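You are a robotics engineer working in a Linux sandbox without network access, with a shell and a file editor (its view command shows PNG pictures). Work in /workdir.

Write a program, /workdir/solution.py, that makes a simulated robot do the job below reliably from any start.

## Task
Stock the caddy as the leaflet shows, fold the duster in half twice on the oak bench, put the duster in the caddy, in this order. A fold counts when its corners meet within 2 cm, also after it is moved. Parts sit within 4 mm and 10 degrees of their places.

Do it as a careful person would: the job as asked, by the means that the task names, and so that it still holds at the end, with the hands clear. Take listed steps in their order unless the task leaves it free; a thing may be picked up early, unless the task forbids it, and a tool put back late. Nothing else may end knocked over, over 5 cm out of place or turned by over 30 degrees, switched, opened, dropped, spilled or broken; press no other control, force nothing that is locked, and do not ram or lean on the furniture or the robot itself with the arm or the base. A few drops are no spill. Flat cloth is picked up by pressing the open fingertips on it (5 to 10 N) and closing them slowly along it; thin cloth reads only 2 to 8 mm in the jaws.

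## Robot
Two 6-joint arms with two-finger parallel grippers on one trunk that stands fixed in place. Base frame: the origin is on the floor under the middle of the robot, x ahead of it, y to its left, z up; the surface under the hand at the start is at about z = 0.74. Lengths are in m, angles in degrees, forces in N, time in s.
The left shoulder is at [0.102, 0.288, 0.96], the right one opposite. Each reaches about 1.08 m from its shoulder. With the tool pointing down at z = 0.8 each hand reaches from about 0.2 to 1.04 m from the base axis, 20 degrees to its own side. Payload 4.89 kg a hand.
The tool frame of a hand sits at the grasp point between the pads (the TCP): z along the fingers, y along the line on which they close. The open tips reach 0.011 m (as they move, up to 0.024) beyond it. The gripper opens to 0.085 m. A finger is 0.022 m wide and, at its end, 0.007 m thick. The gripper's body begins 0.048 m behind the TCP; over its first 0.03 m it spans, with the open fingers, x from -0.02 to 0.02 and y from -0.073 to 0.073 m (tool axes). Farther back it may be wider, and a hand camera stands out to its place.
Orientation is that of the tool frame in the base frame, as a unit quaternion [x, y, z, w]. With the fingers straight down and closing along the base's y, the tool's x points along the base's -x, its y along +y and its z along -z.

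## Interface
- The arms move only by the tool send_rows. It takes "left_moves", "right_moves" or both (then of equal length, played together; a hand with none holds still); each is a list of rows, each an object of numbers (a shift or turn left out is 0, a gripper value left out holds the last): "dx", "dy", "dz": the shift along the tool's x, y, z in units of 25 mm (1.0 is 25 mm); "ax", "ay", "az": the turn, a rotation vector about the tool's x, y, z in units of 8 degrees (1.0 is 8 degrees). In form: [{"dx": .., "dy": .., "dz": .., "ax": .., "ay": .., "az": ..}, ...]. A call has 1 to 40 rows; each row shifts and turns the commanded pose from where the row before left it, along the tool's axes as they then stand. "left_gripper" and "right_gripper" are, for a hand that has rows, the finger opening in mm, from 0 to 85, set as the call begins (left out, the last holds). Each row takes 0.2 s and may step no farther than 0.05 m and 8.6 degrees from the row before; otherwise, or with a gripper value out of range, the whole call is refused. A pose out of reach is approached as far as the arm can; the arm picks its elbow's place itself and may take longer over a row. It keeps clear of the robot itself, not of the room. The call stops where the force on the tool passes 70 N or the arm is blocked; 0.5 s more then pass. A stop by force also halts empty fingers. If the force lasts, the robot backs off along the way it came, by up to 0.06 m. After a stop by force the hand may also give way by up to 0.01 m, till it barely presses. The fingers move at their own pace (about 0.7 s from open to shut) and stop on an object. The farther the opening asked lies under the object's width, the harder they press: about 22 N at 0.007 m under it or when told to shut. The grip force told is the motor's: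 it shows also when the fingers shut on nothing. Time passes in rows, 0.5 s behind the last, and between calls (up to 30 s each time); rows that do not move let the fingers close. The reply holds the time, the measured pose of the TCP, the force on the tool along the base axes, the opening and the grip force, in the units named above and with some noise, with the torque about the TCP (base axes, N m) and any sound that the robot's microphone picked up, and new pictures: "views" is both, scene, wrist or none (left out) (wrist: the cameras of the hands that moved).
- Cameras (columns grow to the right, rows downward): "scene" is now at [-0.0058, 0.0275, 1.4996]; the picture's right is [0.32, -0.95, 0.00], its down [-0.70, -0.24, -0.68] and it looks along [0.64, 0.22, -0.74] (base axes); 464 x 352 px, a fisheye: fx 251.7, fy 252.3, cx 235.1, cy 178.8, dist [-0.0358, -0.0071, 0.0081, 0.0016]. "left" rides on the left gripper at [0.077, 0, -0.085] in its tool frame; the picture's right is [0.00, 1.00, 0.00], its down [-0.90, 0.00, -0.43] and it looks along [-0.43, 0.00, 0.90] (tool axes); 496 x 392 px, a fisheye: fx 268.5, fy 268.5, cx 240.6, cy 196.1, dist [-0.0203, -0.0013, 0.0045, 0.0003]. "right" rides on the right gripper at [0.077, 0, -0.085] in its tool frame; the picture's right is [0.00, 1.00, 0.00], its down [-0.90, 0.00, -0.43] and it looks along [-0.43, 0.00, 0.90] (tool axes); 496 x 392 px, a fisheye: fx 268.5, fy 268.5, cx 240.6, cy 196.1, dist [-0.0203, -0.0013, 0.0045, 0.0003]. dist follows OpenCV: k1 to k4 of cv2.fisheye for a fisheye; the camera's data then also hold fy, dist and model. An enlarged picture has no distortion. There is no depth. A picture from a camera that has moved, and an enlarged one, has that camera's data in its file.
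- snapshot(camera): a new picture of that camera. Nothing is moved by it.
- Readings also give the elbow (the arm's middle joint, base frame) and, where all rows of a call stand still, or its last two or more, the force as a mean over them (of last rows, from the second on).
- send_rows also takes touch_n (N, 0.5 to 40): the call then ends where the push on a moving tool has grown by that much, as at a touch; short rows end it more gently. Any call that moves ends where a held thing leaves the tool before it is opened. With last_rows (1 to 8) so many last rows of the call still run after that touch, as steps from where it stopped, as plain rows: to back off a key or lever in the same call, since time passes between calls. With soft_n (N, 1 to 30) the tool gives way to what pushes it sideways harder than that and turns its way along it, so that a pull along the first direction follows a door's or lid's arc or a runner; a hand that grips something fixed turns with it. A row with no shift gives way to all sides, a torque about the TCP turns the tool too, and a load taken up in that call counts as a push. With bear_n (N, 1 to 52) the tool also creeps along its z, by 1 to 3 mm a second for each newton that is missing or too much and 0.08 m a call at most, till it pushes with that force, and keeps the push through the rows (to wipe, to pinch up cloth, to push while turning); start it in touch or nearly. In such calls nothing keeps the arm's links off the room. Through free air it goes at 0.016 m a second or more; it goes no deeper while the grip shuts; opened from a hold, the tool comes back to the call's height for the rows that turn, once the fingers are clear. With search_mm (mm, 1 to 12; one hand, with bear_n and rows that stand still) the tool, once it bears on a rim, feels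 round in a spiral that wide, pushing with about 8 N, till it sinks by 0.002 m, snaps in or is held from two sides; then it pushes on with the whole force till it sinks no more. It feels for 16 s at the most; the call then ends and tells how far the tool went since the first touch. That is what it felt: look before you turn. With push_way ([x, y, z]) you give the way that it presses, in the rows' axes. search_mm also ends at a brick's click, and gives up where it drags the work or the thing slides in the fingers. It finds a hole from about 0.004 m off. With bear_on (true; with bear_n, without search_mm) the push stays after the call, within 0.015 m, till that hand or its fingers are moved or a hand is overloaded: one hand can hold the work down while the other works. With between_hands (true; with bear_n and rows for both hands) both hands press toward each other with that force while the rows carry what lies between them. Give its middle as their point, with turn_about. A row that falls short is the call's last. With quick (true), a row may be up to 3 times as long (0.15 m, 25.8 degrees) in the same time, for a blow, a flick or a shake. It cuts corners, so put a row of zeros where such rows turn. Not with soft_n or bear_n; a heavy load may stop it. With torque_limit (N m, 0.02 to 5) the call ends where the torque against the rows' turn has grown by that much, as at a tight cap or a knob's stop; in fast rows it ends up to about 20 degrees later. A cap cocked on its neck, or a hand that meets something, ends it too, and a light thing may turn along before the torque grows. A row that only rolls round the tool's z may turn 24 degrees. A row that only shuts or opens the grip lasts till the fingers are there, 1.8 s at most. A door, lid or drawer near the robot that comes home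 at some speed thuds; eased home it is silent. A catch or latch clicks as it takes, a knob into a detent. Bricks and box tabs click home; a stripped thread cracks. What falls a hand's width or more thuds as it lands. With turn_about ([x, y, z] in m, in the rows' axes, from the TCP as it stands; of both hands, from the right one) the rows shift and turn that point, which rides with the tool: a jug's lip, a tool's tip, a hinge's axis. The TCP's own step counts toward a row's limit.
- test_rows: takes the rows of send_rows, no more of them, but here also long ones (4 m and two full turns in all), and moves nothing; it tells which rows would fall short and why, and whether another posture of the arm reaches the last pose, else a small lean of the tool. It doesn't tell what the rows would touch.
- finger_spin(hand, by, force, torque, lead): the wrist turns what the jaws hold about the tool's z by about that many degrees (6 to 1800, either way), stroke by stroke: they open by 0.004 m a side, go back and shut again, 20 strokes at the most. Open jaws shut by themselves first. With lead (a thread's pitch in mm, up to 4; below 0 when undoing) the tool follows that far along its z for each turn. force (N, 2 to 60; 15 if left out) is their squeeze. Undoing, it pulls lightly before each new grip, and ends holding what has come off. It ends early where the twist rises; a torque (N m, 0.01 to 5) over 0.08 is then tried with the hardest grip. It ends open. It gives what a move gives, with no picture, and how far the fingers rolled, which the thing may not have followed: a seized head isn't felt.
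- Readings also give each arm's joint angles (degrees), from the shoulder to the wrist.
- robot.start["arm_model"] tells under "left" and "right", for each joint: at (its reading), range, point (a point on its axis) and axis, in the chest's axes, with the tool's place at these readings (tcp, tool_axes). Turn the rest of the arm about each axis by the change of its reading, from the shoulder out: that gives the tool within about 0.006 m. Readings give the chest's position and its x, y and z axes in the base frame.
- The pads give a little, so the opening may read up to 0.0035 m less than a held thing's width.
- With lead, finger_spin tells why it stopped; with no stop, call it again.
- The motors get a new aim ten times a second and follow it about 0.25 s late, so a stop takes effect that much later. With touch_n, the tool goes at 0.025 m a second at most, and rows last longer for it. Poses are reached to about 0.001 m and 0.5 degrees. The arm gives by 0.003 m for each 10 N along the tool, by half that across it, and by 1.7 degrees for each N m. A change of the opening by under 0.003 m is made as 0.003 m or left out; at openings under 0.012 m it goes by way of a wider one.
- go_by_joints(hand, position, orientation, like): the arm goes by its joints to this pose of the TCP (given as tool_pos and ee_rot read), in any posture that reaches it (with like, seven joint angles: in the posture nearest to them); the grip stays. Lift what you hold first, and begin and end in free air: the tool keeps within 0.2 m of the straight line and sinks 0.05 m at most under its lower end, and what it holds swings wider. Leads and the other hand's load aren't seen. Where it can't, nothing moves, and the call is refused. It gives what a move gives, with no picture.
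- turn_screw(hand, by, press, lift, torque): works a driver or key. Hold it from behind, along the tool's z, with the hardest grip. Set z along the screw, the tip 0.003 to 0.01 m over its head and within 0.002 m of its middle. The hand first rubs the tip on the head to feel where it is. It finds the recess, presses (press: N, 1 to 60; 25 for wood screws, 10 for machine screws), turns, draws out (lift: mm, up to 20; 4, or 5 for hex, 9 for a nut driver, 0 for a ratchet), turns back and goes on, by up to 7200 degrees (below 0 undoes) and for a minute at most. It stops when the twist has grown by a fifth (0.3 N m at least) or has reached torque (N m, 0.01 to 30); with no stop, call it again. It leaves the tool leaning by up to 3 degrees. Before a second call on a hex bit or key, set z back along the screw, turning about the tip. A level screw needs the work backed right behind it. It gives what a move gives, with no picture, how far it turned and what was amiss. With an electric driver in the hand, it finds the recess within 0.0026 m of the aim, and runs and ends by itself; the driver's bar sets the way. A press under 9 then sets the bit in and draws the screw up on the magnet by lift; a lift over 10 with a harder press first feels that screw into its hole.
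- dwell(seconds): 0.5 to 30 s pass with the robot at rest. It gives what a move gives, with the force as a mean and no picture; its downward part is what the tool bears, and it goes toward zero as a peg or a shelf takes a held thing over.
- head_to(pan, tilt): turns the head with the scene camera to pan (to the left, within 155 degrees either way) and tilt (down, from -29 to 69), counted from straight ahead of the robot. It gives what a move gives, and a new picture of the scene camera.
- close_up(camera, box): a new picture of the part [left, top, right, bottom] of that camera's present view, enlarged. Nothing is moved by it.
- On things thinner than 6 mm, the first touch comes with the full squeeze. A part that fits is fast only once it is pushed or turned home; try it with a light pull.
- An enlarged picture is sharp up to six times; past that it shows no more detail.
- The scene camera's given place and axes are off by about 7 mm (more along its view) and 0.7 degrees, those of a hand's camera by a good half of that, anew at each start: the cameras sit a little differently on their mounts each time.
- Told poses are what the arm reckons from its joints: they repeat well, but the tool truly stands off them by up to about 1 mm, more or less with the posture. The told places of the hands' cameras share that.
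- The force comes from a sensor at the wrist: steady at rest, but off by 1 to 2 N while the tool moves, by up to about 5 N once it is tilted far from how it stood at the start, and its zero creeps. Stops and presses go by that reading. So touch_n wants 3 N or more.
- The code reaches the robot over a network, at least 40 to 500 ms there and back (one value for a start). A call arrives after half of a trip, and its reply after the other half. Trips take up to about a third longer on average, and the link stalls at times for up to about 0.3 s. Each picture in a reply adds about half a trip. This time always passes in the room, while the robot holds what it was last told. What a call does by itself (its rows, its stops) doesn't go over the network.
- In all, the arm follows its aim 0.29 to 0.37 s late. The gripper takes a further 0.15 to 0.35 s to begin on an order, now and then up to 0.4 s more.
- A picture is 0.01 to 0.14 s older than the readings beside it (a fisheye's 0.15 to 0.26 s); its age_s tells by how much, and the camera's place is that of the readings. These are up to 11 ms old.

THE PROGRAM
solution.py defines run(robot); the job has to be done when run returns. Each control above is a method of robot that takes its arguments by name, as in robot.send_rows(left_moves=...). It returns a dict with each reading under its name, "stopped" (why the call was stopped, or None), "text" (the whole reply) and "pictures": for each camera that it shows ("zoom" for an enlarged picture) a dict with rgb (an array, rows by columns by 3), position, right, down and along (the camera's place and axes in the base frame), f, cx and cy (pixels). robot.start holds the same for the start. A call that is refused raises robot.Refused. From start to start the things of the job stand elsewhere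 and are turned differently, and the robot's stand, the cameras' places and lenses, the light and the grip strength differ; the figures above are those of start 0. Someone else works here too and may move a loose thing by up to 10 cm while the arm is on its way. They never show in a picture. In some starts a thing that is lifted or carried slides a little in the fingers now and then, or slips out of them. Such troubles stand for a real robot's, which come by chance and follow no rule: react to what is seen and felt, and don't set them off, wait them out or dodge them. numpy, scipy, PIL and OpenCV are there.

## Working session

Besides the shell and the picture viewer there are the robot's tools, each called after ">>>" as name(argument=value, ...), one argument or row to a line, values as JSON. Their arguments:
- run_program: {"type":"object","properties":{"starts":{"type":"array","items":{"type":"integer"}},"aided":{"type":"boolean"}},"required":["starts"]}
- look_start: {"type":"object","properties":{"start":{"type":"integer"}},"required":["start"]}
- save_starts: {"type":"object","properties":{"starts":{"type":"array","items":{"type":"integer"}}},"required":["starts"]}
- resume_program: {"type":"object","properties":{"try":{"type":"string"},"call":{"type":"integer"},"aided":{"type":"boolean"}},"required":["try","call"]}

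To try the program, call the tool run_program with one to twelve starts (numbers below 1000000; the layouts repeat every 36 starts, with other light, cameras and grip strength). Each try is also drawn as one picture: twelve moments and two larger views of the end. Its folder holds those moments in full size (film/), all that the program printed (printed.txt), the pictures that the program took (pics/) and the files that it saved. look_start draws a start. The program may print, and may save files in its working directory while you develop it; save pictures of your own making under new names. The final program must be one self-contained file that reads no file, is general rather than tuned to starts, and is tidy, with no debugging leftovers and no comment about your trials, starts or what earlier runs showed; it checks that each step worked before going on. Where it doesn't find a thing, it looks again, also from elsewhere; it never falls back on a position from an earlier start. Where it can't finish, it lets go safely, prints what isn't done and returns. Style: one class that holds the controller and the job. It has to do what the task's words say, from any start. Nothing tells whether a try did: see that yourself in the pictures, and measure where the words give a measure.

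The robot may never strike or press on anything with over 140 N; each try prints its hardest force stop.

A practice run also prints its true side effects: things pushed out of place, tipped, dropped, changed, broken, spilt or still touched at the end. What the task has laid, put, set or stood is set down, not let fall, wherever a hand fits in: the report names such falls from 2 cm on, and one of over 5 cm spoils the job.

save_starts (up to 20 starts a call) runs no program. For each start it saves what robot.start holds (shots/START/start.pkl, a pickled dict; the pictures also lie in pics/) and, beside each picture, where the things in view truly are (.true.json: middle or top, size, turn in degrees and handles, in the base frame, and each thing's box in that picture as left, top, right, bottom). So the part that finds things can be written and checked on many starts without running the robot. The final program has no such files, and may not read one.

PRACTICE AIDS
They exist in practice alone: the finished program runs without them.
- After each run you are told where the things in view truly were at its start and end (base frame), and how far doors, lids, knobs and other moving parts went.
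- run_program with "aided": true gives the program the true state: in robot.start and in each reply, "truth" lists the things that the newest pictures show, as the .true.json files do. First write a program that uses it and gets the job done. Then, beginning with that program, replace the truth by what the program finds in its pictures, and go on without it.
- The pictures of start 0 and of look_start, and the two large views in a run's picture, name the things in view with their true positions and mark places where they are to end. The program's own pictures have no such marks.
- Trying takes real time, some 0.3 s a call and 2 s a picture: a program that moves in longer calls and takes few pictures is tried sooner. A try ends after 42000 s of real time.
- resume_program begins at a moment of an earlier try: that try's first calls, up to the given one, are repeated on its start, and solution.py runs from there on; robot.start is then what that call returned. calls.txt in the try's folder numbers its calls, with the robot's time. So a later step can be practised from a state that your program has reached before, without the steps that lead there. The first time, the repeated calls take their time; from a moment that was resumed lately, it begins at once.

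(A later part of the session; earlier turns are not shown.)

```bash
cd /workdir; cat src/b_2parts.py src/c_motion.py
```

```text
COLOURS = (None, "red", "green", "blue", "white", "dark", "metal", "bristle")
UP = np.array([0.0, 0.0, 1.0])
MIDDLE = 0.04           # from a part's foot to about its middle


def make_part(name, hole, rest, *rings):
    """A solid of revolution that lies at a tilt of rest; rings are (height, radius, colour above) in mm."""
    heights, radii = np.array([ring[:2] for ring in rings], float).T / 1000
    return SimpleNamespace(name=name, hole=hole, rest=rest, heights=heights, radii=radii, width=2 * radii.max(),
                           middles=(heights[1:] + heights[:-1]) / 2,
                           colours=[COLOURS.index(ring[2]) for ring in rings[:-1]])


PARTS = [
    make_part("brush", 0, 90, (0, 12, "dark"), (36, 12, None), (36.5, 10.5, "metal"), (46, 10.5, "bristle"),
              (73, 12, "dark"), (75, 10.5)),
    make_part("air puffer", 1, 80, (0, 13, "red"), (16, 13, "red"), (26, 19, "red"), (38, 20.5, "red"), (50, 18, "red"),
              (59, 11, "red"), (62, 4, "dark"), (92, 2)),
    make_part("cleaner bottle", 2, 90, (0, 14, "white"), (18, 14, "blue"), (44, 14, "white"), (50, 14, "white"),
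              (57, 9, "blue"), (72, 9)),
    make_part("swab tube", 3, 90, (0, 9, "green"), (56, 9.2, "white"), (68, 9.5)),
]


def colour_evidence(view, scale):
    """A layer for each of COLOURS: 1 where a small thing has that colour, -1 where it has not."""
    def square(size):
        return np.ones((int(size * scale) | 1,) * 2, np.uint8)

    red, yellow, light = hues(view.rgb, 0.8)
    shade = cv2.morphologyEx(light, cv2.MORPH_BLACKHAT, square(0.04))
    shine = cv2.morphologyEx(light, cv2.MORPH_TOPHAT, square(0.04))
    rough = cv2.GaussianBlur(np.hypot(*np.gradient(light)), (0, 0), 0.001 * scale) * scale / 1000
    dark = (shade - 0.42) / 0.2 - np.maximum(0, (yellow - 0.3) / 0.12) - np.maximum(0, (-red - 0.08) / 0.1)
    white = np.minimum.reduce([(0.4 - red - yellow) / 0.1, (red + 0.1) / 0.05, (shine - 0.17) / 0.12])
    layers = np.clip([
        0 * red,
        np.minimum((red - 0.62) / 0.15, (red - yellow - 0.2) / 0.15),
        np.minimum.reduce([(yellow - red - 0.57) / 0.08, (-red - 0.05) / 0.08, yellow / 0.05]),
        np.minimum((-red - yellow - 0.35) / 0.15, -yellow / 0.1),
        white,
        dark,
        np.maximum(white, np.minimum((rough - 0.06) / 0.04, 0.3)),
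        np.minimum.reduce([(rough - 0.03) / 0.04, (red + 0.05) / 0.1, (0.55 - yellow) / 0.1]).clip(-0.7, 0.5),
    ], -1, 1)
    return layers


def drawing(view, part, foot, axis):
    """The pixels (rows, columns) that the part would cover in the view, and its colour at each."""
    side = unit(np.cross(axis, [0.6, 0.3, 0.7]))
    circle = direction(np.arange(0, 360, 22.5)).T @ [side, np.cross(axis, side)]
    pixels = project(view, foot + part.heights[:, None, None] * axis + part.radii[:, None, None] * circle)
    low = np.clip(pixels.min((0, 1)), 0, np.subtract(view.rgb.shape[1::-1], 1)).astype(int)
    high = np.clip(pixels.max((0, 1)) + 2, low + 1, view.rgb.shape[1::-1]).astype(int)
    drawn = np.zeros((high - low)[::-1], np.uint8)
    pixels = np.int32((pixels - low).clip(-1e4, 1e4) * 16)
    for band in np.argsort(-np.abs(part.middles - (view.place - foot) @ axis)):
        cv2.fillConvexPoly(drawn, cv2.convexHull(pixels[band:band + 2].reshape(-1, 2)), part.colours[band], shift=4)
    rows, columns = np.nonzero(drawn)
    return rows + low[1], columns + low[0], drawn[rows, columns]


def agreement(view, part, foot, axis):
    """Summed evidence, in square mm, over the part as it would look in the view; and the area summed."""
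    rows, columns, colours = drawing(view, part, foot, axis)
    return np.array([view.evidence[colours, rows, columns].sum(), len(rows)]) * (1000 / view.scale) ** 2


def balls(part, foot, axis):
    """Balls [x, y, z, radius] that fill a part."""
    return [[*(foot + h * axis), np.interp(h, part.heights, part.radii)]
            for h in np.linspace(0.011, part.heights[-1] - 0.005, 7)]


def hand_balls(part, play):
    """Balls that fill a hand, in its tool frame, whose jaws stand that far off the part."""
    jaw = part.width / 2 + play
    finger = ((jaw + 0.002, 0.013, 0.012), (jaw + 0.008, -0.01, 0.015), (jaw + 0.02, -0.04, 0.02))
    return ([[0, side * y, z, r] for side in (-1, 1) for y, z, r in finger]
            + [[0, 0, -0.09, 0.04], [0, 0, -0.17, 0.05], [0.065, 0, -0.085, 0.02], [-0.045, 0, -0.11, 0.02]])


def lowest_z(goal, load, things):
    """How low the TCP may be at a pose for the load's balls to pass over the bench, the board and the things."""
    centres = at(goal, 0) + rotation(goal).apply(load[:, :3])
    apart = things[:, :3] - centres[:, None]
    overlap = (load[:, 3:] + things[:, 3] + 0.012) ** 2 - (apart[..., :2] ** 2).sum(-1)
    over_things = np.where(overlap > 0, apart[..., 2] + np.sqrt(np.abs(overlap)), 0).max()
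    return max(over_things, (BENCH_Z + 0.018 + load[:, 3] - centres[:, 2]).max())


def part_guesses(view, part):
    """Poses (foot, axis) that would put a band of the part onto a patch of its colour."""
    for colour in set(part.colours) & set(range(1, 6)):
        _, _, sizes, middles = cv2.connectedComponentsWithStats(np.uint8(view.evidence[colour] > 0.3))
        areas = sizes[:, 4] / view.scale ** 2
        bands = part.middles[np.equal(part.colours, colour)]
        for i in [i for i in np.argsort(-areas) if i and 0.00008 < areas[i] < 0.003][:6]:
            ray = view.axes @ [*(middles[i] - view.centre) / view.focus, 1]
            for along in bands if len(bands) < 3 else [bands.mean()]:
                stances = [(UP, along + lift) for lift in (0, 0.01)]
                stances += [(at(direction(a), 0), part.width / 2 + lift) for a in range(0, 360, 30) for lift in (0, 0.025)]
                for axis, height in stances:
                    yield view.place + ray * (BENCH_Z + height - view.place[2]) / ray[2] - along * axis, axis


def leaning(tilt, pointing):
    return at(direction(pointing) * np.sin(np.radians(tilt)), np.cos(np.radians(tilt)))


def refine_part(views, part, middle, axis, turns):
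    """The pose near the given one that agrees best with the views; the axis may swing along turns."""
    def posed(p):
        turned = unit(axis + 0.2 * p[3:] @ turns)
        return middle + 0.006 * p[:3] - MIDDLE * turned, turned

    count = 3 + len(turns)
    best = minimize(lambda p: -sum(agreement(view, part, *posed(p))[0] for view in views), np.zeros(count),
                    method="Nelder-Mead", options=dict(initial_simplex=np.eye(count + 1, count) - 0.2, xatol=0.03, fatol=3))
    foot, axis = posed(best.x)
    total, area = np.transpose([agreement(view, part, foot, axis) for view in views])
    return SimpleNamespace(foot=foot, axis=axis, middle=foot + MIDDLE * axis, tilt=np.degrees(np.arccos(axis[2])),
                           total=total.sum(), quality=total / np.maximum(area, 250))


def locate_part(views, part):
    """Where the part is in views from two sides; None if they do not show it."""
    guesses = [guess for view in views for guess in part_guesses(view, part)]
    guesses.sort(key=lambda guess: -sum(agreement(view, part, *guess)[0] for view in views))
    chosen = guesses[:3] + [guess for guess in guesses[3:] if guess[1] is UP][:1]
    fits = [refine_part(views, part, foot + MIDDLE * axis, axis, np.linalg.svd(axis[None])[2][1:]) for foot, axis in chosen]
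    best = max(fits, key=lambda fit: fit.total, default=None)
    if best is None:
        return None
    pointing = heading(best.axis)
    if best.tilt < 30:
        steady = refine_part(views, part, best.middle, UP, np.zeros((0, 3)))
    else:
        steady = refine_part(views, part, best.middle, leaning(part.rest, pointing), leaning(90, pointing + 90)[None])
    return steady if steady.total > 0.85 * best.total else best

class Job:
    """The controller of the two arms and their cameras, and the job that it does."""

    def __init__(self, robot):
        self.robot = robot
        self.state = robot.start
        self.lens = {hand: robot.start["pictures"][hand] for hand in HANDS}
        self.mount = {hand: np.zeros(6) for hand in HANDS}
        self.dice = np.random.default_rng(0)
        self.edge = 0.35        # x of the bench's front edge, once it is seen
        self.work = None        # middle of the free stretch of bench between caddy and board
        self.caddy = None
        self.board = None
        self.heap = None
        self.seen = {}

    # ---------------------------------------------------------------- moving

    def call(self, control, **arguments):
        reply = getattr(self.robot, control)(**arguments)
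        if "left_tool_pos" in reply:
            self.state = reply
        return reply

    def place(self, hand):
        return np.array(self.state[hand + "_tool_pos"], float)

    def turn(self, hand):
        return Rotation.from_quat(self.state[hand + "_ee_rot"])

    def opening(self, hand):
        return self.state[hand + "_grip_width"]

    def pose(self, hand):
        """The hand's pose, with the yaw counted as far as the wrist has really turned."""
        up = self.turn(hand).apply([0, 0, -1])
        lean = unit(up[:2]) * np.degrees(np.arccos(np.clip(up[2], -1, 1)))
        upright = Rotation.from_rotvec([lean[1], -lean[0], 0], degrees=True) * self.turn(hand)
        joints = self.state[hand + "_joint angles"]
        yaw = wrap(heading(upright.apply([-1, 0, 0])), (joints[6] - joints[0]) * SIDE[hand])
        return pose(self.place(hand), yaw, lean)

    def raised(self, hand, z=TRAVEL_Z):
        now = self.pose(hand)
        return pose(at(now, z), now[3], now[4:] * (now[2] > z - 0.03)) if now[2] < z else now

    def easy_yaw(self, hand, place, yaw, span=180.0):
        """Of the equivalent yaws, the one nearest the middle of the wrist's range."""
        return wrap(yaw, heading(place[:2] - BASE_AXIS[hand]) + 12 * SIDE[hand], span)

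    def rows(self, legs, step, swing):
        """Rows that lead through legs, a list of {hand: pose}."""
        aim = {hand: self.pose(hand) for hand in legs[0]}
        rows = {hand: [] for hand in aim}
        for leg in legs:
            ways = {hand: leg[hand] - aim[hand] for hand in aim}
            count = max(max(np.linalg.norm(way[:3]) / step, (abs(way[3]) + np.hypot(*way[4:])) / swing)
                        for way in ways.values())
            count = max(1, int(np.ceil(count - 1e-6)))
            for hand, way in ways.items():
                for _ in range(count):
                    back = rotation(aim[hand]).inv()
                    aim[hand] = aim[hand] + way / count
                    shift = back.apply(way[:3] / count) / 0.025
                    twist = (back * rotation(aim[hand])).as_rotvec(degrees=True) / 8
                    rows[hand].append(dict(zip(("dx", "dy", "dz", "ax", "ay", "az"), map(float, [*shift, *twist]))))
        return rows

    def follow(self, legs, step=0.045, grip=None, rest=0, **options):
        """Move the hands through legs; tells whether they got there."""
        rows = {hand: part + [{"dx": 0.0}] * rest for hand, part in self.rows(legs, step, 8.4).items()}
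        for first in range(0, len(rows[next(iter(rows))]), 40):
            moves = {hand + "_moves": part[first:first + 40] for hand, part in rows.items()}
            if grip is not None:
                moves.update({hand + "_gripper": float(grip) for hand in rows})
            if self.call("send_rows", **moves, **options)["stopped"]:
                return False
        return all(np.linalg.norm(self.place(hand) - q[:3]) < 0.006 for hand, q in legs[-1].items())

    def move(self, hand, *poses, **options):
        return self.follow([{hand: q} for q in poses], **options)

    def wait(self, hands, rows=2, **options):
        return self.follow([{hand: self.pose(hand) for hand in hands}], rest=rows - 1, **options)

    def reachable(self, legs):
        rows = self.rows(legs, 0.2, 45)
        try:
            reply = self.call("test_rows", **{hand + "_moves": part for hand, part in rows.items()})
        except self.robot.Refused:
            return False
        return "hand would fall short" not in reply["text"]

    def route(self, hand, goal, height=TRAVEL_Z):
        """Poses that lead up, across and down to a goal, and keep back from the leaflet on the way."""
        start, end = self.raised(hand, height), shifted(goal, dz=max(0.0, height - goal[2]))
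        far = self.edge + 0.29 if abs(end[1] - start[1]) > 0.15 else np.inf
        return [start, *[shifted(q, (far - q[0], 0)) for q in (start, end) if q[0] > far], end, goal]

    def park(self, *hands, grip=None):
        """Take hands up and out to their own sides."""
        for hand in hands:
            goal = pose([0.42, 0.55 * SIDE[hand], BENCH_Z + 0.28])
            if np.linalg.norm(self.place(hand) - goal[:3]) > 0.02:
                self.move(hand, *self.route(hand, goal), grip=grip)
            if np.linalg.norm(self.place(hand) - goal[:3]) > 0.08:
                self.untangle(hand, goal)

    def untangle(self, hand, goal):
        """Bring an arm that straight moves leave stuck back to the posture that it began in."""
        try:
            self.call("go_by_joints", hand=hand, position=goal[:3].tolist(), orientation=rotation(goal).as_quat().tolist(),
                      like=list(self.robot.start[hand + "_joint angles"]))
        except self.robot.Refused:
            raise Trouble(f"the {hand} arm is stuck") from None

    # ---------------------------------------------------------------- seeing

    def view(self, hand, picture):
        """A picture with its camera, put right by what is known of the camera's mount."""
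        return remounted(SimpleNamespace(
            rgb=picture["rgb"], dist=picture.get("dist"), place=np.array(picture["position"]),
            axes=Rotation.from_matrix(np.c_[picture["right"], picture["down"], picture["along"]]).as_matrix(),
            focus=np.array([picture["f"], picture.get("fy", picture["f"])]),
            centre=np.array([picture["cx"], picture["cy"]])), self.mount[hand])

    def enlarge(self, hand, target, half):
        """An enlarged picture from a hand's camera that takes in a box about the target."""
        turn = self.turn(hand)
        right, down, along = (turn.as_matrix() @ CAMERA_AXES).T
        whole = self.view(hand, dict(self.lens[hand], position=self.place(hand) + turn.apply(CAMERA_PLACE),
                                     right=right, down=down, along=along))
        pixels = project(whole, target + (np.indices((3, 3, 3)).reshape(3, -1).T - 1) * half)
        size = np.array(whole.rgb.shape[1::-1])
        low = np.clip(pixels.min(0), 0, size - 40)
        high = np.clip(pixels.max(0), low + 40, size)
        reply = self.call("close_up", camera=hand, box=[int(v) for v in (*low, *high)])
        view = self.view(hand, reply["pictures"]["zoom"])
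        view.scale = view.focus[0] / ((target - view.place) @ view.axes[:, 2])
        return view

    def look(self, hand, target, half, distance, slant=(0, 0), yaw=0.0, grip=0):
        """Bring the hand's camera that far over the target, slanting toward +x and +y, and take a picture."""
        goal = pose(target, yaw, slant + 8.5 * direction(yaw))
        goal[:3] -= rotation(goal).apply(CAMERA_PLACE + distance * unit([-0.15, 0, 1]))
        self.park(OTHER[hand])
        self.move(hand, *self.route(hand, goal), grip=grip, rest=2)
        return self.enlarge(hand, target, half)

    def nearer_hand(self, place):
        return min(HANDS, key=lambda hand: np.linalg.norm(place[:2] - BASE_AXIS[hand]))
```

```bash
cd /workdir; cat src/d_1bearings.py src/d_2stock.py
```

```text
    # ---------------------------------------------------------------- taking one's bearings

    def find_caddy(self, grip=0):
        """Look where the caddy was, and then elsewhere; gives the view that shows it."""
        places = [((0.58, -0.25), 0.26, 0.58), ((0.55, 0.0), 0.26, 0.58), ((0.5, -0.45), 0.26, 0.58)]
        if self.caddy is not None:
            places.insert(0, (self.caddy[:2], 0.16, 0.42))
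        for centre, half, distance in places:
            view = self.look("right", at(centre, CADDY_Z), (half, half * 1.2, 0.02), distance, (-20, 0), grip=grip)
            frame, score = match_caddy(view, np.array(centre), (half + 0.12, half + 0.16))
            if score > 0.37:
                self.caddy = frame
                return view
        raise Trouble("the caddy is not to be seen")

    def calibrate(self, hand):
        """Find how the hand's camera sits on its mount, from several views of the empty holes."""
        self.mount[hand] = np.zeros(6)
        toward = heading(placed(self.caddy, HOLES[1]) - BASE_AXIS[hand])
        slant = -direction(toward) * (12 if hand == "right" else 33)
        guess, sights = np.r_[np.zeros(6), self.caddy], []
        doubt = np.array([0.004, 0.004, 0.007, 0.007, 0.007, 0.007, 0.02, 0.02, 5])

        def misfit(p):
            holes = placed(p[6:], HOLES)
            off = [(project(remounted(view, p[:6]), at(holes[i], HOLE_Z)) - pixel) / view.scale
                   for view, i, pixel in sights]
            return np.r_[np.ravel(off) / 0.0002, (p - np.r_[np.zeros(6), self.caddy]) / doubt]

        for distance, yaw in ((0.4, 0), (0.22, 0), (0.29, 65), (0.29, -85)):
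            row = at(placed(guess[6:], HOLES.mean(0)), HOLE_Z)
            view = self.look(hand, row, (0.04, 0.115, 0), distance, slant, yaw)
            better = remounted(view, guess[:6])
            for i, hole in enumerate(placed(guess[6:], HOLES)):
                found = fit_hole(better, hole, HOLE_RADII[i])
                if found is not None:
                    sights.append((view, i, project(better, at(found, HOLE_Z))))
            fit = least_squares(misfit, guess, x_scale=doubt, loss="soft_l1", f_scale=2)
            guess = fit.x
        if len(sights) < 11 or np.std(fit.fun[:-9]) > 3:
            return False
        self.mount[hand], self.caddy = guess[:6], guess[6:]
        return True

    def map_bench(self):
        """Find the bench's front edge, the board, the duster and the free stretch in between."""
        centre = self.caddy[:2] + [-0.02, 0.4]
        views = [self.look("left", at(centre, BENCH_Z), (0.22, 0.34, 0), 0.56, slant) for slant in ((-16, 0), (0, 0))]
        self.edge = front_edge(views, centre - [0.16, 0.06])
        picture, grid = plan_view(views[1], centre, (0.26, 0.4), BENCH_Z + 0.009, 0.002)
        self.heap = largest_outline(is_duster(picture), grid)[0]
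        board, area = largest_outline(is_board(picture), grid)
        self.board = cv2.boxPoints(cv2.minAreaRect(np.float32(board * 1000))) / 1000 if area > 0.01 else None
        right = rectangle(self.caddy, CADDY)[:, 1].max()
        left = right + 0.46 if self.board is None else self.board[:, 1].min()
        self.work = np.array([self.edge + 0.168, (left + right) / 2, BENCH_Z])

    def take_bearings(self):
        for hand in ("right", "left"):
            for attempt in range(3):
                if self.caddy is None or attempt:
                    self.find_caddy()
                if self.calibrate(hand):
                    break
        self.map_bench()

    # ---------------------------------------------------------------- stocking the caddy

    def weigh(self, view, parts):
        """Give a view its colour evidence, less what the holes and the other parts account for."""
        view.evidence = colour_evidence(view, view.scale)
        for hole, radius in zip(placed(self.caddy, HOLES), HOLE_RADII):
            rim = project(view, [at(hole + direction(a) * (radius + 0.005), HOLE_Z) for a in range(0, 360, 30)])
            cv2.fillConvexPoly(view.evidence[COLOURS.index("dark")], np.int32(rim), -0.3)
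        for other in PARTS:
            if other not in parts and other.name in self.seen:
                rows, columns, _ = drawing(view, other, self.seen[other.name].foot, self.seen[other.name].axis)
                view.evidence[:, rows, columns] = np.minimum(view.evidence[:, rows, columns], -0.3)
        return view

    def scan(self, hand, centre, half, parts):
        """Look at a patch of the bench from two sides and note where it shows any of the parts."""
        target, distance = at(centre, BENCH_Z + 0.035), max(0.42, 2.3 * half)
        views = [self.weigh(self.look(hand, target, (half, half, 0.02), distance, (-14, slant)), parts)
                 for slant in (20, -20)]
        found = []
        for part in parts:
            fit = locate_part(views, part)
            clear = fit and fit.quality.min() > 0.1 and fit.quality.mean() > 0.3 and fit.total > 30000 * part.width
            if clear and -0.01 < fit.middle[2] - BENCH_Z < 0.1:
                self.seen[part.name] = fit
                found.append(part.name)
        return found

    def find_part(self, part):
        """Look closely where the part was last, and then over one stretch of the bench after another."""
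        stretches = self.work[:2] + np.array([(0.02, 0.28), (0.02, 0), (0.02, -0.3), (0.2, 0.3), (0.2, -0.3)])
        if part.name in self.seen:
            stretches = sorted(stretches, key=lambda centre: np.linalg.norm(centre - self.seen[part.name].middle[:2]))
        for stretch in [None, *stretches, *(np.array(stretches) - [0.08, 0.06])]:
            if stretch is not None:
                self.scan(self.nearer_hand(stretch), stretch, 0.22, [p for p in PARTS if p.name not in self.seen])
            for _ in range(3):
                if part.name in self.seen:
                    centre = self.seen.pop(part.name).middle[:2]
                    found = self.scan(self.hands_for(centre, 0.72)[0], centre, 0.08, [part])
                    if found and np.linalg.norm(self.seen[part.name].middle[:2] - centre) < 0.025:
                        return self.seen[part.name]
            self.seen.pop(part.name, None)
        raise Trouble(f"the {part.name} is not to be seen")

    def hands_for(self, place, reach=0.86):
        near = [hand for hand in ("right", "left") if np.linalg.norm(place[:2] - BASE_AXIS[hand]) < reach]
        return near or [self.nearer_hand(place)]

    def things(self, part):
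        """Balls that fill the caddy's walls, the duster and all the parts but this one."""
        corners = rectangle(self.caddy, CADDY - 0.008)
        tops = [point for i in range(4) for point in np.linspace(corners[i - 1], corners[i], 25)]
        tops += list(placed(self.caddy, [[x, y] for x in (0.076, 0.102) for y in np.linspace(-0.1, 0.1, 17)]))
        things = [[*point, CADDY_Z - 0.006, 0.004] for point in tops]
        for other in PARTS:
            if other is not part and other.name in self.seen:
                things += balls(other, self.seen[other.name].foot, self.seen[other.name].axis)
        if self.heap is not None:
            things += [[*(point + (self.heap.mean(0) - point) * inward), BENCH_Z + z, 0.018]
                       for point in self.heap[::12] for inward, z in ((0.2, 0.008), (0.5, 0.036), (0.8, 0.046))]
        return np.array(things)

    def clearance(self, goal, part):
        """How far a hand at the goal, opened for the part, stays from the other things."""
        hand, things = np.array(hand_balls(part, 0.008)), self.things(part)
        centres = goal[:3] + rotation(goal).apply(hand[:, :3])
        return (np.linalg.norm(centres[:, None] - things[:, :3], axis=-1) - hand[:, 3:] - things[:, 3]).min()

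    @staticmethod
    def held_at(hold, foot, tilt, yaw):
        """The hand's pose that puts a held part's foot there, its top tilted toward the yaw's direction."""
        goal = pose(foot, yaw, (tilt - hold.angle) * direction(yaw))
        goal[:3] += hold.along * leaning(tilt, yaw) - hold.depth * rotation(goal).apply(UP)
        return goal

    @staticmethod
    def backed(goal, distance):
        return np.r_[goal[:3] - distance * rotation(goal).apply(UP), goal[3:]]

    def roomiest(self, hold, part, foot):
        """The hand's poses for an upright part, best first."""
        middle = self.easy_yaw(hold.hand, foot, 0, 1)
        goals = [self.held_at(hold, foot, 0, middle + turn) for turn in range(-105, 106, 15)]
        return sorted(goals, key=lambda goal: abs(goal[3] - middle) / 30000 - min(self.clearance(goal, part), 0.025))

    def grips(self, part, fit):
        """Ways to take hold of a part, as (hold, pose), best first."""
        hands = self.hands_for(fit.middle)
        if fit.axis[2] > 0.95:
            for hand in hands:
                hold = SimpleNamespace(hand=hand, along=0.05, depth=0.0, angle=0.0)
                yield from ((hold, goal) for goal in self.roomiest(hold, part, fit.foot)[:2])
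            return
        tilt, pointing, height = fit.tilt, heading(fit.axis), part.width / 2
        lift = fit.middle[2] - BENCH_Z - height
        foot = fit.foot - UP * lift * (lift < 0.005)
        for pitch in ([tilt - 40] if 40 < tilt < 97 else []) + [0.0]:
            lean = np.radians(pitch)
            depth = max(0.006, TIP - (height - 0.002 - 0.011 * np.sin(lean)) / np.cos(lean))
            for hand in hands:
                options = []
                for way in (1,) if pitch else (1, -1):
                    hold = SimpleNamespace(hand=hand, along=MIDDLE, depth=depth, angle=way * tilt - pitch)
                    yaw = self.easy_yaw(hand, fit.foot, pointing + 90 - 90 * way, 360)
                    options.append((hold, self.held_at(hold, foot, way * tilt, yaw)))
                options.sort(key=lambda option: abs(option[1][3]) / 30000 - min(self.clearance(option[1], part), 0.02))
                for hold, goal in options:
                    reach = max(goal[0], self.backed(goal, 0.25)[0]) - self.edge
                    if not pitch or (self.clearance(goal, part) > 0.004 and reach < 0.27):
                        yield hold, goal

    def in_reach(self, hand, goal):
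        """Whether the hand gets to a pose and can back away from it."""
        back = self.backed(goal, 0.1)
        return self.reachable([{hand: q} for q in self.route(hand, goal) + [back, pose(at(back, 0.93), back[3])]])

    def holds(self, hand, part):
        return -0.0095 < self.opening(hand) - part.width < 0.005

    def pick(self, part, fit, check):
        """Take the part where it was seen, if it is still there; gives how it is held."""
        for hold, goal in self.grips(part, fit):
            hand, hover = hold.hand, self.backed(goal, 0.07)
            self.park(OTHER[hand])
            if self.in_reach(hand, goal):
                break
        else:
            raise Trouble(f"the {part.name} is out of reach")
        if not self.move(hand, *self.route(hand, hover), grip=part.width * 1000 + 18, rest=1):
            return None
        if check:
            view = self.weigh(self.enlarge(hand, fit.middle, (0.06, 0.06, 0.03)), [part])
            total, area = agreement(view, part, fit.foot, fit.axis)
            if total < 0.5 * fit.quality.min() * area:
                return None
        self.move(hand, goal, step=0.005, touch_n=4)
        if np.linalg.norm(self.place(hand) - goal[:3]) < 0.012:
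            self.wait([hand], 4, grip=part.width * 1000 - 12)
            if self.holds(hand, part):
                hold.depth += (goal[:3] - self.place(hand)) @ rotation(goal).apply(UP)
                return hold
        self.release(hand, part)
        return None

    def release(self, hand, part):
        self.wait([hand], 3, grip=part.width * 1000 + 14)
        self.move(hand, self.backed(self.pose(hand), 0.075), step=0.025)

    def low_way(self, hold, part, goal):
        """Poses that take the held part to a goal close over the bench, round or over what stands in between."""
        axis = leaning(-hold.angle, 0) * [1, 1, -1]
        load = np.array(hand_balls(part, 0) + balls(part, hold.depth * UP - hold.along * axis, axis))
        things, ends = self.things(part), np.array([self.pose(hold.hand), goal])
        ends[:, 4] = [q[4:] @ direction(q[3]) for q in ends]
        near = ends.copy()
        near[:, 0] = np.clip(near[:, 0], self.edge + 0.06, self.edge + 0.27)
        ways = []
        across = unit(np.cross(near[1, :3] - near[0, :3], UP)[:2])
        for share, aside in product((0.1, 0.5, 0.9), np.arange(-0.12, 0.13, 0.04)):
            middle = shifted(near[0] + share * (near[1] - near[0]), across * aside)
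            middle[0] = np.clip(middle[0], self.edge + 0.06, self.edge + 0.27)
            stops = [ends[0], near[0], middle, near[1], ends[1]]
            way = [pose(q[:3], q[3], q[4] * direction(q[3])) for a, b in zip(stops, stops[1:])
                   for q in np.linspace(a, b, 1 + int(np.ceil(np.max(np.abs(b - a)[:5] / [0.011, 0.011, 1, 8, 8]))))[1:]]
            way = np.array([self.pose(hold.hand), *way])
            way[:, 2] = maximum_filter1d([lowest_z(q, load, things) for q in way], 3)
            cost = np.sum(way[:, 2] - BENCH_Z - 0.04 + 0.5 * np.maximum(0, self.edge + 0.12 - way[:, 0]))
            ways.append((cost, way))
        way = min(ways, key=lambda entry: entry[0])[1]
        way[:2, 2] = np.maximum(way[:2, 2], ends[0, 2] + 0.008)
        way[-2:, 2] = np.maximum(way[-2:, 2], goal[2])
        return [*way, goal]

    def carry(self, hold, part, goal):
        """Bring the held part to a pose; tells whether it is still in the hand there."""
        self.move(hold.hand, *self.low_way(hold, part, goal), step=0.016, rest=1)
        return self.keeps(hold, part)

    def keeps(self, hold, part):
        """Whether the part is still held; if not, it is to be looked for under the hand."""
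        if self.state["stopped"]:
            self.wait([hold.hand], 3)
        if self.holds(hold.hand, part):
            return True
        self.note(part, at(self.place(hold.hand), BENCH_Z), UP)
        return False

    def note(self, part, foot, axis):
        self.seen[part.name] = SimpleNamespace(foot=foot, axis=axis, middle=foot + MIDDLE * axis)

    def relay_place(self, part):
        """A free spot on the bench that both hands reach."""
        things = [thing for thing in (self.heap, self.board, rectangle(self.caddy, CADDY)) if thing is not None]
        others = [fit.middle for name, fit in self.seen.items() if name != part.name]

        def merit(spot):
            room = min([outside(thing, spot) for thing in things] + [np.linalg.norm(spot - o[:2]) - 0.045 for o in others])
            reach = max(np.linalg.norm(spot - axis) for axis in BASE_AXIS.values())
            return min(room, 0.065) + 0.4 * min(spot[0] - self.edge, 0.12) - max(0, reach - 0.8) - 0.01 * abs(spot[1] - self.work[1])

        return max((np.array([self.edge + x, self.work[1] + y]) for x in np.arange(0.06, 0.21, 0.01)
                    for y in np.arange(-0.2, 0.21, 0.01)), key=merit)

    def set_down(self, hold, part, attempt):
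        """Stand the held part on the relay spot or, if it is held crosswise, lay it there."""
        hand, foot = hold.hand, at(self.relay_place(part), BENCH_Z)
        if abs(hold.angle) < 45:
            axis, goals = UP, self.roomiest(hold, part, foot)
        else:
            pointing, way = (-115, 110, -80)[attempt % 3], np.sign(hold.angle)
            axis = at(direction(pointing), 0)
            foot = foot - MIDDLE * axis + UP * part.width / 2
            goals = [self.held_at(hold, foot, way * (part.rest - 1), self.easy_yaw(hand, foot, pointing + 90 - 90 * way, 360))]
        goal = next((goal for goal in goals if self.in_reach(hand, goal)), goals[0])
        if self.carry(hold, part, shifted(goal, dz=0.018)):
            self.move(hand, shifted(goal, dz=-0.014), step=0.003, touch_n=3)
            self.note(part, foot, axis)
            self.release(hand, part)

    def insert(self, hold, part):
        """Bring the held part up to its hole, look at that, and feel it in; tells whether the hand is rid of it."""
        hand, expected = hold.hand, placed(self.caddy, HOLES[part.hole])
        seats = self.roomiest(hold, part, at(expected, CADDY_Z - HOLE_DEPTH))
        seat = next(seat for seat in seats if 45 < abs(seat[3] - self.caddy[2]) < 100)
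        if not self.carry(hold, part, shifted(seat, -0.07 * direction(self.caddy[2]), HOLE_DEPTH + 0.018)):
            return True
        hole = fit_hole(self.enlarge(hand, at(expected, HOLE_Z), (0.04, 0.04, 0)), expected, HOLE_RADII[part.hole])
        self.debug('HOLE', None if hole is None else (hole - expected).round(4))
        if hole is None or np.linalg.norm(hole - expected) > 0.006:
            return False
        seat = shifted(seat, hole - expected)
        self.move(hand, shifted(seat, dz=HOLE_DEPTH + 0.016), step=0.012, rest=1)
        for search in ({}, {}, {"search_mm": 4}):
            if not self.keeps(hold, part):
                return True
            if search:
                self.wait([hand], 3, bear_n=10, **search)
            else:
                self.move(hand, shifted(seat, dz=-0.004), step=0.003, touch_n=10)
            self.debug('TOUCH', round(self.place(hand)[2] - seat[2], 4), self.state[hand + '_wrist_force'], seat[3])
            if self.place(hand)[2] < seat[2] + 0.007:
                self.note(part, at(hole, CADDY_Z - HOLE_DEPTH), UP)
                self.release(hand, part)
                return True
        self.move(hand, shifted(self.pose(hand), dz=0.02), step=0.01)
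        return not self.keeps(hold, part)

    def missing_parts(self):
        """Look at the caddy; gives the parts that do not stand in their holes."""
        view = self.find_caddy()
        view.evidence = colour_evidence(view, view.scale)
        missing = []
        for part in PARTS:
            hole = placed(self.caddy, HOLES[part.hole])
            visible = SimpleNamespace(**dict(vars(part), heights=np.maximum(part.heights, HOLE_DEPTH)))
            feet = [at(hole + [x, y], CADDY_Z - HOLE_DEPTH) for x in (-0.003, 0, 0.003) for y in (-0.003, 0, 0.003)]
            total, area = max((agreement(view, visible, foot, UP) for foot in feet), key=lambda sums: sums[0])
            self.debug('seated', part.name, round(total / area, 2))
            if total > 0.1 * area:
                self.note(part, feet[4], UP)
            else:
                missing.append(part)
        return missing

    def stock_part(self, part):
        """Pass the part on, from wherever it is, until the right hand has tried it in its hole."""
        last = None
        for attempt in range(10):
            fit = self.find_part(part)
            moved = last is None or np.linalg.norm(fit.foot - last.foot) > 0.004
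            last, hold = fit, self.pick(part, fit, moved)
            if hold is None:
                continue
            ready = hold.hand == "right" and hold.angle == 0
            if ready and self.insert(hold, part):
                return
            self.set_down(hold, part, attempt)
            if ready:
                return
        raise Trouble(f"the {part.name} could not be brought to its hole")

    def stock(self):
        missing = PARTS
        for _ in range(16):
            self.stock_part(missing[0])
            missing = self.missing_parts()
            if not missing:
                return
        raise Trouble("the parts would not stay in their holes")
```

```bash
cd /workdir; cat src/e_cloth.py src/y_dbg.py src/z3.py
```

```text
    # ---------------------------------------------------------------- handling the duster

    def survey(self, centre=None, half=(0.23, 0.28), height=0.385, z=BENCH_Z + 0.001):
        """The duster's outline and area, seen from above."""
        centre = self.work[:2] + [0.03, 0] if centre is None else centre
        hand = self.nearer_hand(centre)
        self.park(OTHER[hand])
        view = self.look_down(hand, centre, half, height)
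        picture, grid = plan_view(view, centre, half, z)
        return largest_outline(is_duster(picture), grid)

    def room_to_pinch(self, spot, yaw):
        fingers = [spot + direction(yaw + 90) * reach for reach in (-0.03, 0, 0.03)]
        clear = all(outside(thing, finger) > 0.018 for thing in self.obstacles for finger in fingers)
        return clear and all(-0.175 < finger[0] - self.work[0] < 0.165 for finger in fingers)

    def approach(self, grips, height):
        """Legs that bring the hands down over grips, {hand: (spot, yaw)}."""
        legs = [{hand: self.raised(hand) for hand in grips}]
        if len(grips) == 2:
            middle = (grips["left"][0] + grips["right"][0]) / 2
            legs.append({hand: pose(at(spot + 0.3 * (spot - middle) + [0, 0.04 * SIDE[hand]], TRAVEL_Z + 0.04), yaw)
                         for hand, (spot, yaw) in grips.items()})
        return legs + [{hand: pose(at(spot, z), yaw) for hand, (spot, yaw) in grips.items()}
                       for z in (BENCH_Z + 0.11, height)]

    def pinch(self, grips, opening=50, force=7, come=True):
        """Press the open fingertips on the cloth and close them along it; gives the hands that hold."""
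        touch = BENCH_Z + TIP - np.interp(opening, [45, 65], [0.001, 0.005])
        if not self.follow(self.approach(grips, touch + 0.012)[0 if come else -1:], grip=opening):
            return []
        self.follow(self.approach(grips, touch)[-1:], step=0.004, bear_n=force, rest=1)
        if max(self.place(hand)[2] for hand in grips) > touch + 0.014:
            return []
        for width in (25, 0) if opening <= 50 else (50, 35, 20, 0):
            self.wait(grips, 3, grip=width, bear_n=force)
        self.follow([{hand: shifted(self.pose(hand), dz=0.012) for hand in grips}], rest=1)
        return [hand for hand in grips if EMPTY < self.opening(hand) < 0.02]

    def grab(self, grips, inward):
        """Pinch, and try again a little farther in with a hand that got nothing."""
        held = self.pinch(grips)
        for bite in (0.008, 0.016):
            again = {hand: (spot + inward[hand] * bite, yaw) for hand, (spot, yaw) in grips.items()
                     if hand not in held and np.linalg.norm(self.place(hand)[:2] - spot) < 0.02}
            if again:
                held += self.pinch(again, 65, come=False)
        loose = [hand for hand in grips if hand not in held]
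        if loose:
            self.let_go(loose, np.zeros(2), 50)
        return held

    def let_go(self, hands, away, opening=28):
        """Open, draw the fingers off the cloth and make sure that none of it came along."""
        for _ in range(3):
            self.wait(hands, grip=opening)
            low = {hand: self.pose(hand) for hand in hands}
            self.follow([{hand: shifted(q, away * reach, rise) for hand, q in low.items()}
                         for reach, rise in ((0.012, 0.006), (0.015, 0.04), (0.015, 0.1))], step=0.03)
            self.wait(hands, 3, grip=0)
            hands = [hand for hand in hands if self.opening(hand) > EMPTY]
            if not hands:
                return
            self.follow([{hand: shifted(low[hand], dz=0.02) for hand in hands}])
            opening = 70

    def abreast(self, x, z, span, yaws, y=0.0, slew=0.0):
        """Both hands side by side, about a point that is counted from the middle of the work place."""
        half = at(direction(90 + slew) * span / 2, 0)
        return {hand: pose(self.work + [x, y, z] + SIDE[hand] * half, yaws[hand] + slew) for hand in HANDS}

    def lifting(self, poses, x, height):
        """Legs that lift two grips and swing them side by side; also their span and their yaws there."""
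        line = (poses["left"] - poses["right"])[:2]
        middle = (poses["left"] + poses["right"])[:2] / 2 - self.work[:2]
        span, slew = np.linalg.norm(line), wrap(heading(line) - 90)
        yaws = {hand: poses[hand][3] - slew for hand in HANDS}
        legs = [self.abreast(middle[0] * (1 - t) + x * t, z, span, yaws, middle[1] * (1 - t), slew * (1 - t))
                for t, z in ((0, 0.12), (1 / 3, 0.2), (2 / 3, max(0.2, height - 0.06)), (1, height))]
        return legs, span, yaws

    def pair_grips(self, left, right):
        """Grips at two spots, with the jaws closing across the line between them."""
        line = heading(right - left)
        swing = wrap(-90 - line) / 2
        return {hand: (spot, self.easy_yaw(hand, spot, line + swing) - swing)
                for hand, spot in zip(HANDS, (left, right))}

    def trail_out(self, hand):
        """Let the duster hang from one hand and lay it out long across the bench."""
        self.park(OTHER[hand])
        yaw, side = self.pose(hand)[3], SIDE[hand]
        way = [(-0.07, 0.17, 0.47), (-0.07, 0.17, 0.41), (-0.06, 0.1, 0.36), (-0.03, -0.03, 0.2), (0, -0.155, 0.034)]
        self.move(hand, shifted(self.pose(hand), dz=0.15),
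                  *[pose(self.work + [x, y * side, z], yaw) for x, y, z in way])
        self.let_go([hand], np.array([0, -side]))

    def draw_over_edge(self, span, yaws, low, end):
        """Lower the hanging cloth in front of the bench and draw it over the edge, which smooths it."""
        high = self.place("left")[2] - BENCH_Z
        self.follow([self.abreast(-0.2, z, span, yaws) for z in (high, low)], step=0.035)
        way = [(-0.15, 0.055 + (low - 0.09) / 2), (-0.09, 0.045), (end, 0.031)]
        self.follow([self.abreast(x, z, span, yaws) for x, z in way], step=0.025)

    def hang_and_lay(self):
        """Let the duster hang from both hands, pull its upper edge taut and lay it down."""
        legs, span, yaws = self.lifting({hand: self.pose(hand) for hand in HANDS}, -0.135, 0.37)
        self.follow(legs, rest=1)
        if span < 0.32 and not self.follow([self.abreast(-0.135, 0.37, 0.33, yaws)], step=0.004, touch_n=3.5):
            span = np.linalg.norm(self.place("left") - self.place("right")) - 0.008
        else:
            span = max(span, 0.33)
        self.follow([self.abreast(-0.135, 0.37, span, yaws)], step=0.01)
        self.draw_over_edge(span, yaws, 0.14, 0.125)
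        self.let_go(HANDS, np.array([1, 0]))

    def ranked_pairs(self, outline, area, boldness):
        """Pairs of tips to hang the duster by, the most promising first."""
        tips, ranked = outline_tips(outline), []
        for i, one in enumerate(tips):
            for other in tips[:i]:
                line = one.place - other.place
                length = np.linalg.norm(line)
                if not 0.22 < length < 0.42:
                    continue
                off = np.abs((outline - one.place) @ [-line[1], line[0]]) / length
                bulge = min(off[other.index:one.index].max(), np.r_[off[:other.index], off[one.index:]].max())
                score = one.merit + other.merit
                if area < 0.042:
                    score = score / 2 + length / 0.03
                else:
                    score -= max(0, (0.305 if area > 0.07 else 0.28) - length) / 0.015
                    score -= max(0, length - 0.335) / 0.02 + min(bulge, 0.04) / 0.04
                    score -= 3 * (one.place[0] + other.place[0])
                ranked.append((score + boldness * self.dice.normal(), one, other))
        return [pair for _, *pair in sorted(ranked, key=lambda entry: -entry[0])]

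    def take_two(self, outline, area, boldness):
        """Pinch the best pair of tips that the hands can get at; None if there is none."""
        for pair in self.ranked_pairs(outline, area, boldness)[:8]:
            pair.sort(key=lambda tip: -tip.place[1])
            for left, right in (pair, pair[::-1]):
                if left.place[1] - right.place[1] < -0.06:
                    continue
                for bite in (0.027, 0.04):
                    grips = self.pair_grips(*(tip.place + tip.inward * bite for tip in (left, right)))
                    if all(self.room_to_pinch(*grip) for grip in grips.values()):
                        legs = self.approach(grips, BENCH_Z + TIP)
                        if self.reachable(legs + self.lifting(legs[-1], -0.135, 0.37)[0]):
                            return self.grab(grips, {"left": left.inward, "right": right.inward})
                        break
        return None

    def take_one(self, outline, boldness):
        """Pinch the sharpest tip that a hand can get at."""
        tips = outline_tips(outline)
        tips.sort(key=lambda tip: tip.bend / 40 - np.linalg.norm(tip.place - outline.mean(0)) / 0.03
                  + tip.place[0] / 0.06 + boldness * self.dice.normal())
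        first = self.nearer_hand(self.work)
        for bite in (0.027, 0.05):
            for tip in tips:
                spot = tip.place + tip.inward * bite
                for hand in (first, OTHER[first]):
                    grips = {hand: (spot, self.easy_yaw(hand, spot, heading(tip.inward)))}
                    if self.room_to_pinch(*grips[hand]):
                        self.park(OTHER[hand])
                        if self.reachable(self.approach(grips, BENCH_Z + TIP)):
                            return self.grab(grips, {hand: tip.inward})
        return []

    def spread_out(self, afresh):
        """Hang the duster up and lay it down until it lies open; gives its edges."""
        for attempt in range(9):
            outline, area = self.survey()
            if outline is None:
                raise Trouble("the duster is not to be seen")
            if area > 0.075:
                sheet = fit_quad(outline)
                if sheet.edges[0] > DUSTER - 0.008 and sheet.edges[2] > DUSTER - 0.017 and sheet.stray < 0.02:
                    return sheet
            boldness = 0.15 * max(0, attempt - 4)
            held = None if attempt % 8 == 0 and afresh else self.take_two(outline, area, boldness)
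            if held is None:
                held = self.take_one(outline, boldness)
            if len(held) == 2:
                self.hang_and_lay()
            elif held:
                self.trail_out(held[0])
        raise Trouble("the duster would not lie open")

    def first_fold(self, sheet):
        """Pinch the middles of the side hems, let the halves hang together and lay them down."""
        near_left, near_right, far_right, far_left = sheet.corners
        left = near_left + unit(far_left - near_left) * DUSTER / 2
        right = near_right + unit(far_right - near_right) * DUSTER / 2
        inset = unit(right - left) * 0.02
        if len(self.grab(self.pair_grips(left + inset, right - inset), dict.fromkeys(HANDS, np.zeros(2)))) < 2:
            self.let_go(HANDS, np.zeros(2), 50)
            return None
        poses = {hand: self.pose(hand) for hand in HANDS}
        legs, span, yaws = self.lifting(poses, -0.1, 0.21)
        self.follow([{hand: shifted(q, dz=0.17) for hand, q in poses.items()}, legs[-1]], step=0.025, rest=2)
        self.draw_over_edge(span, yaws, 0.09, 0.06)
        self.let_go(HANDS, np.array([1, 0]), 20)
        return fit_quad(self.survey(self.work[:2] + [-0.01, 0], (0.16, 0.21), 0.3, BENCH_Z + 0.003)[0])

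    def second_fold(self, strip):
        """Pinch the middle of the strip, let its halves hang together and lay them down toward the caddy."""
        hand = "right"
        near_left, near_right, far_right, far_left = strip.corners
        self.park(OTHER[hand])
        yaw = heading(near_left + far_left - near_right - far_right) - 90
        if not self.pinch({hand: (strip.corners.mean(0), yaw)}, force=9):
            self.let_go([hand], np.zeros(2), 50)
            return None
        self.move(hand, shifted(self.pose(hand), dz=0.16), pose(self.work + [-0.03, 0.1, 0.19]), step=0.025, rest=2)
        way = [(0.09, 0.16), (0.02, 0.125), (-0.11, 0.031)]
        self.move(hand, *[pose(self.work + [-0.03, y, z]) for y, z in way], step=0.02)
        self.let_go([hand], np.array([0, -1]), 24)
        return fit_quad(self.survey(self.work[:2] + [-0.03, -0.04], (0.13, 0.15), 0.22, BENCH_Z + 0.006)[0])

    def stow(self, packet):
        """Turn the packet's folded edge up between the pads and draw it over the rim into the well."""
        hand = "right"
        _, near, far, _ = packet.corners
        yaw = heading(far - near)
        inward = direction(yaw + 90)
        grips = {hand: ((near + far) / 2 + inward * 0.008, yaw)}
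        self.park(OTHER[hand])
        self.follow(self.approach(grips, BENCH_Z + TIP + 0.016), grip=42)
        self.follow(self.approach(grips, BENCH_Z + TIP)[-1:], step=0.004, bear_n=3, rest=1)
        for width in (32, 22, 12, 0):
            self.move(hand, shifted(self.pose(hand), inward * 0.005), step=0.0026, bear_n=3, grip=width,
                      rest=0 if width else 2)
        held = self.pose(hand)
        self.move(hand, shifted(held, inward * 0.01, 0.05), shifted(held, inward * 0.05, 0.17), step=0.02, rest=2)
        well, yaw = self.caddy.well, self.caddy.yaw
        way = [(0.16, 0.196), (0.09, 0.156), (0.02, 0.116), (-0.066, 0.066), (-0.066, 0.042)]
        self.move(hand, *[pose(at(well + direction(yaw + 90) * y, BENCH_Z + z), yaw) for y, z in way], step=0.02)
        self.let_go([hand], direction(yaw - 90) * 0.3, 26)
        return self.survey(well, (0.13, 0.15), 0.22, BENCH_Z + 0.012)

import pickle, time, builtins, traceback
from PIL import Image
np.set_printoptions(precision=4,suppress=True,linewidth=200)
_log=open('log.txt','w')
def print(*a,**k): builtins.print(*a,file=_log,flush=True)
TN={'brush':'stubby brush'}
def mm(v): return np.round(np.array(v)*1000,1).tolist()
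_locate=locate_part
def locate_part(views,part):
    s=Dbg.me; t0=time.time(); f=_locate(views,part); t=s.P.get(TN.get(part.name,part.name)); o=f'  LOC {part.name} '
    if f is not None:
        c=f.foot+f.axis*part.heights[-1]/2; o+=f'c {mm(c)} tilt {np.degrees(np.arccos(f.axis[2])):.0f} hd {heading(f.axis):.0f} q {np.round(f.quality,2)} tot {f.total:.0f}'
        if t: o+=f" ERR {mm(c-t['centre'])} truetilt {t['tilt']}"
    print(o,f'{time.time()-t0:.1f}s'); return f
class Dbg(Job):
    n=0; k=0; truth=None; tag='it'; t0=time.time(); P={}; nv=0
    def __init__(s,robot):
        Job.__init__(s,robot); Dbg.me=s; s.take(robot.start)
    def take(s,r):
        if r.get('truth') is not None:
            s.truth=r['truth']
            for t in s.truth:
                if 'top' in t: continue
                old=s.P.get(t['name'])
                if old and 'centre' in t and np.linalg.norm(np.subtract(old['centre'],t['centre']))>0.003: print('   truth:',t['name'],t['centre'],'tilt',t.get('tilt'),'yaw',t.get('yaw'),'c',s.n)
                s.P[t['name']]=t
    def debug(s,*a): print(*a)
    def call(s,control,**a):
        r=Job.call(s,control,**a); s.n+=1; s.take(r)
        if r.get('stopped') and 'as much as was asked' not in r['stopped']: print('STOP c',s.n,r['stopped'][:160])
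        if control=='test_rows' and 'every row' not in r['text']: print('TEST',r['text'][:130].replace('\n',' '))
        if 'search_mm' in a: print('SEARCH',r['text'][-260:].replace('\n',' '),list(r)[-6:])
        if 'sound' in r and r['sound']: print('SOUND c',s.n,r['sound'])
        return r
    def corners(s):
        t=s.P.get('duster'); return None if t is None else np.array(t['own_corners'])
    def follow(s,legs,**k):
        ok=Job.follow(s,legs,**k)
        if not ok and not k.get('touch_n') and not k.get('bear_n'): print('SHORT c',s.n,{h:np.round(s.place(h)-q[:3],3).tolist() for h,q in legs[-1].items()})
        return ok
    def enlarge(s,hand,target,half):
        s.v=v=Job.enlarge(s,hand,target,half); s.nv+=1
        d=dict(vars(v),rgb=cv2.imencode('.png',v.rgb)[1])
        pickle.dump(dict(view=d,truth=dict(s.P),fresh=[t['name'] for t in s.truth or []],by=[f.name for f in traceback.extract_stack()[-5:-1]],hand=hand,target=target,half=half,call=s.n,caddy=s.caddy,pose=s.pose(hand)),open(f'w{s.nv:03d}.pkl','wb'))
        return v
    def stamp(s): return f"t {s.state['time_s']:.0f} real {time.time()-s.t0:.0f} c {s.n} w {s.nv}"
    def tr(s,name,key='centre'): return s.P.get(name,{}).get(key)
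    def calibrate(s,hand):
        r=Job.calibrate(s,hand); m=s.mount[hand]; print('CAL',hand,r,mm(m[:3]),np.round(np.degrees(m[3:]),2),'caddy',s.caddy,s.tr('caddy'),s.stamp()); return r
    def find_caddy(s,*a,**k):
        r=Job.find_caddy(s,*a,**k); print('CADDY',s.caddy,s.tr('caddy'),s.stamp()); return r
    def map_bench(s):
        Job.map_bench(s); print('MAP edge-caddy',round(s.edge-s.caddy[0],4),'work',s.work,'board',None if s.board is None else s.board.mean(0),s.tr('cleaning job board'),s.stamp())
    def scan(s,hand,centre,half,parts):
        print('SCAN',hand,centre,half,s.stamp()); return Job.scan(s,hand,centre,half,parts)
    def pick(s,part,fit,check):
        r=Job.pick(s,part,fit,check); print('PICK',part.name,r and (r.hand,round(r.angle),round(r.depth,4),s.opening(r.hand),s.pose(r.hand).round(3)),s.stamp()); return r
    def release(s,hand,part):
        print('RELEASE',hand,s.pose(hand).round(4),s.state[hand+'_wrist_force'],s.opening(hand),s.stamp()); Job.release(s,hand,part)
    def insert(s,hold,part):
        r=Job.insert(s,hold,part); print('INSERT',part.name,r,s.stamp()); return r
def run(robot):
    s=Dbg(robot)
    try:
        s.take_bearings(); s.stock(); print('STOCKED',s.stamp())
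    except Trouble as e: print('TROUBLE',e)
    except Exception: print(traceback.format_exc()); raise
```

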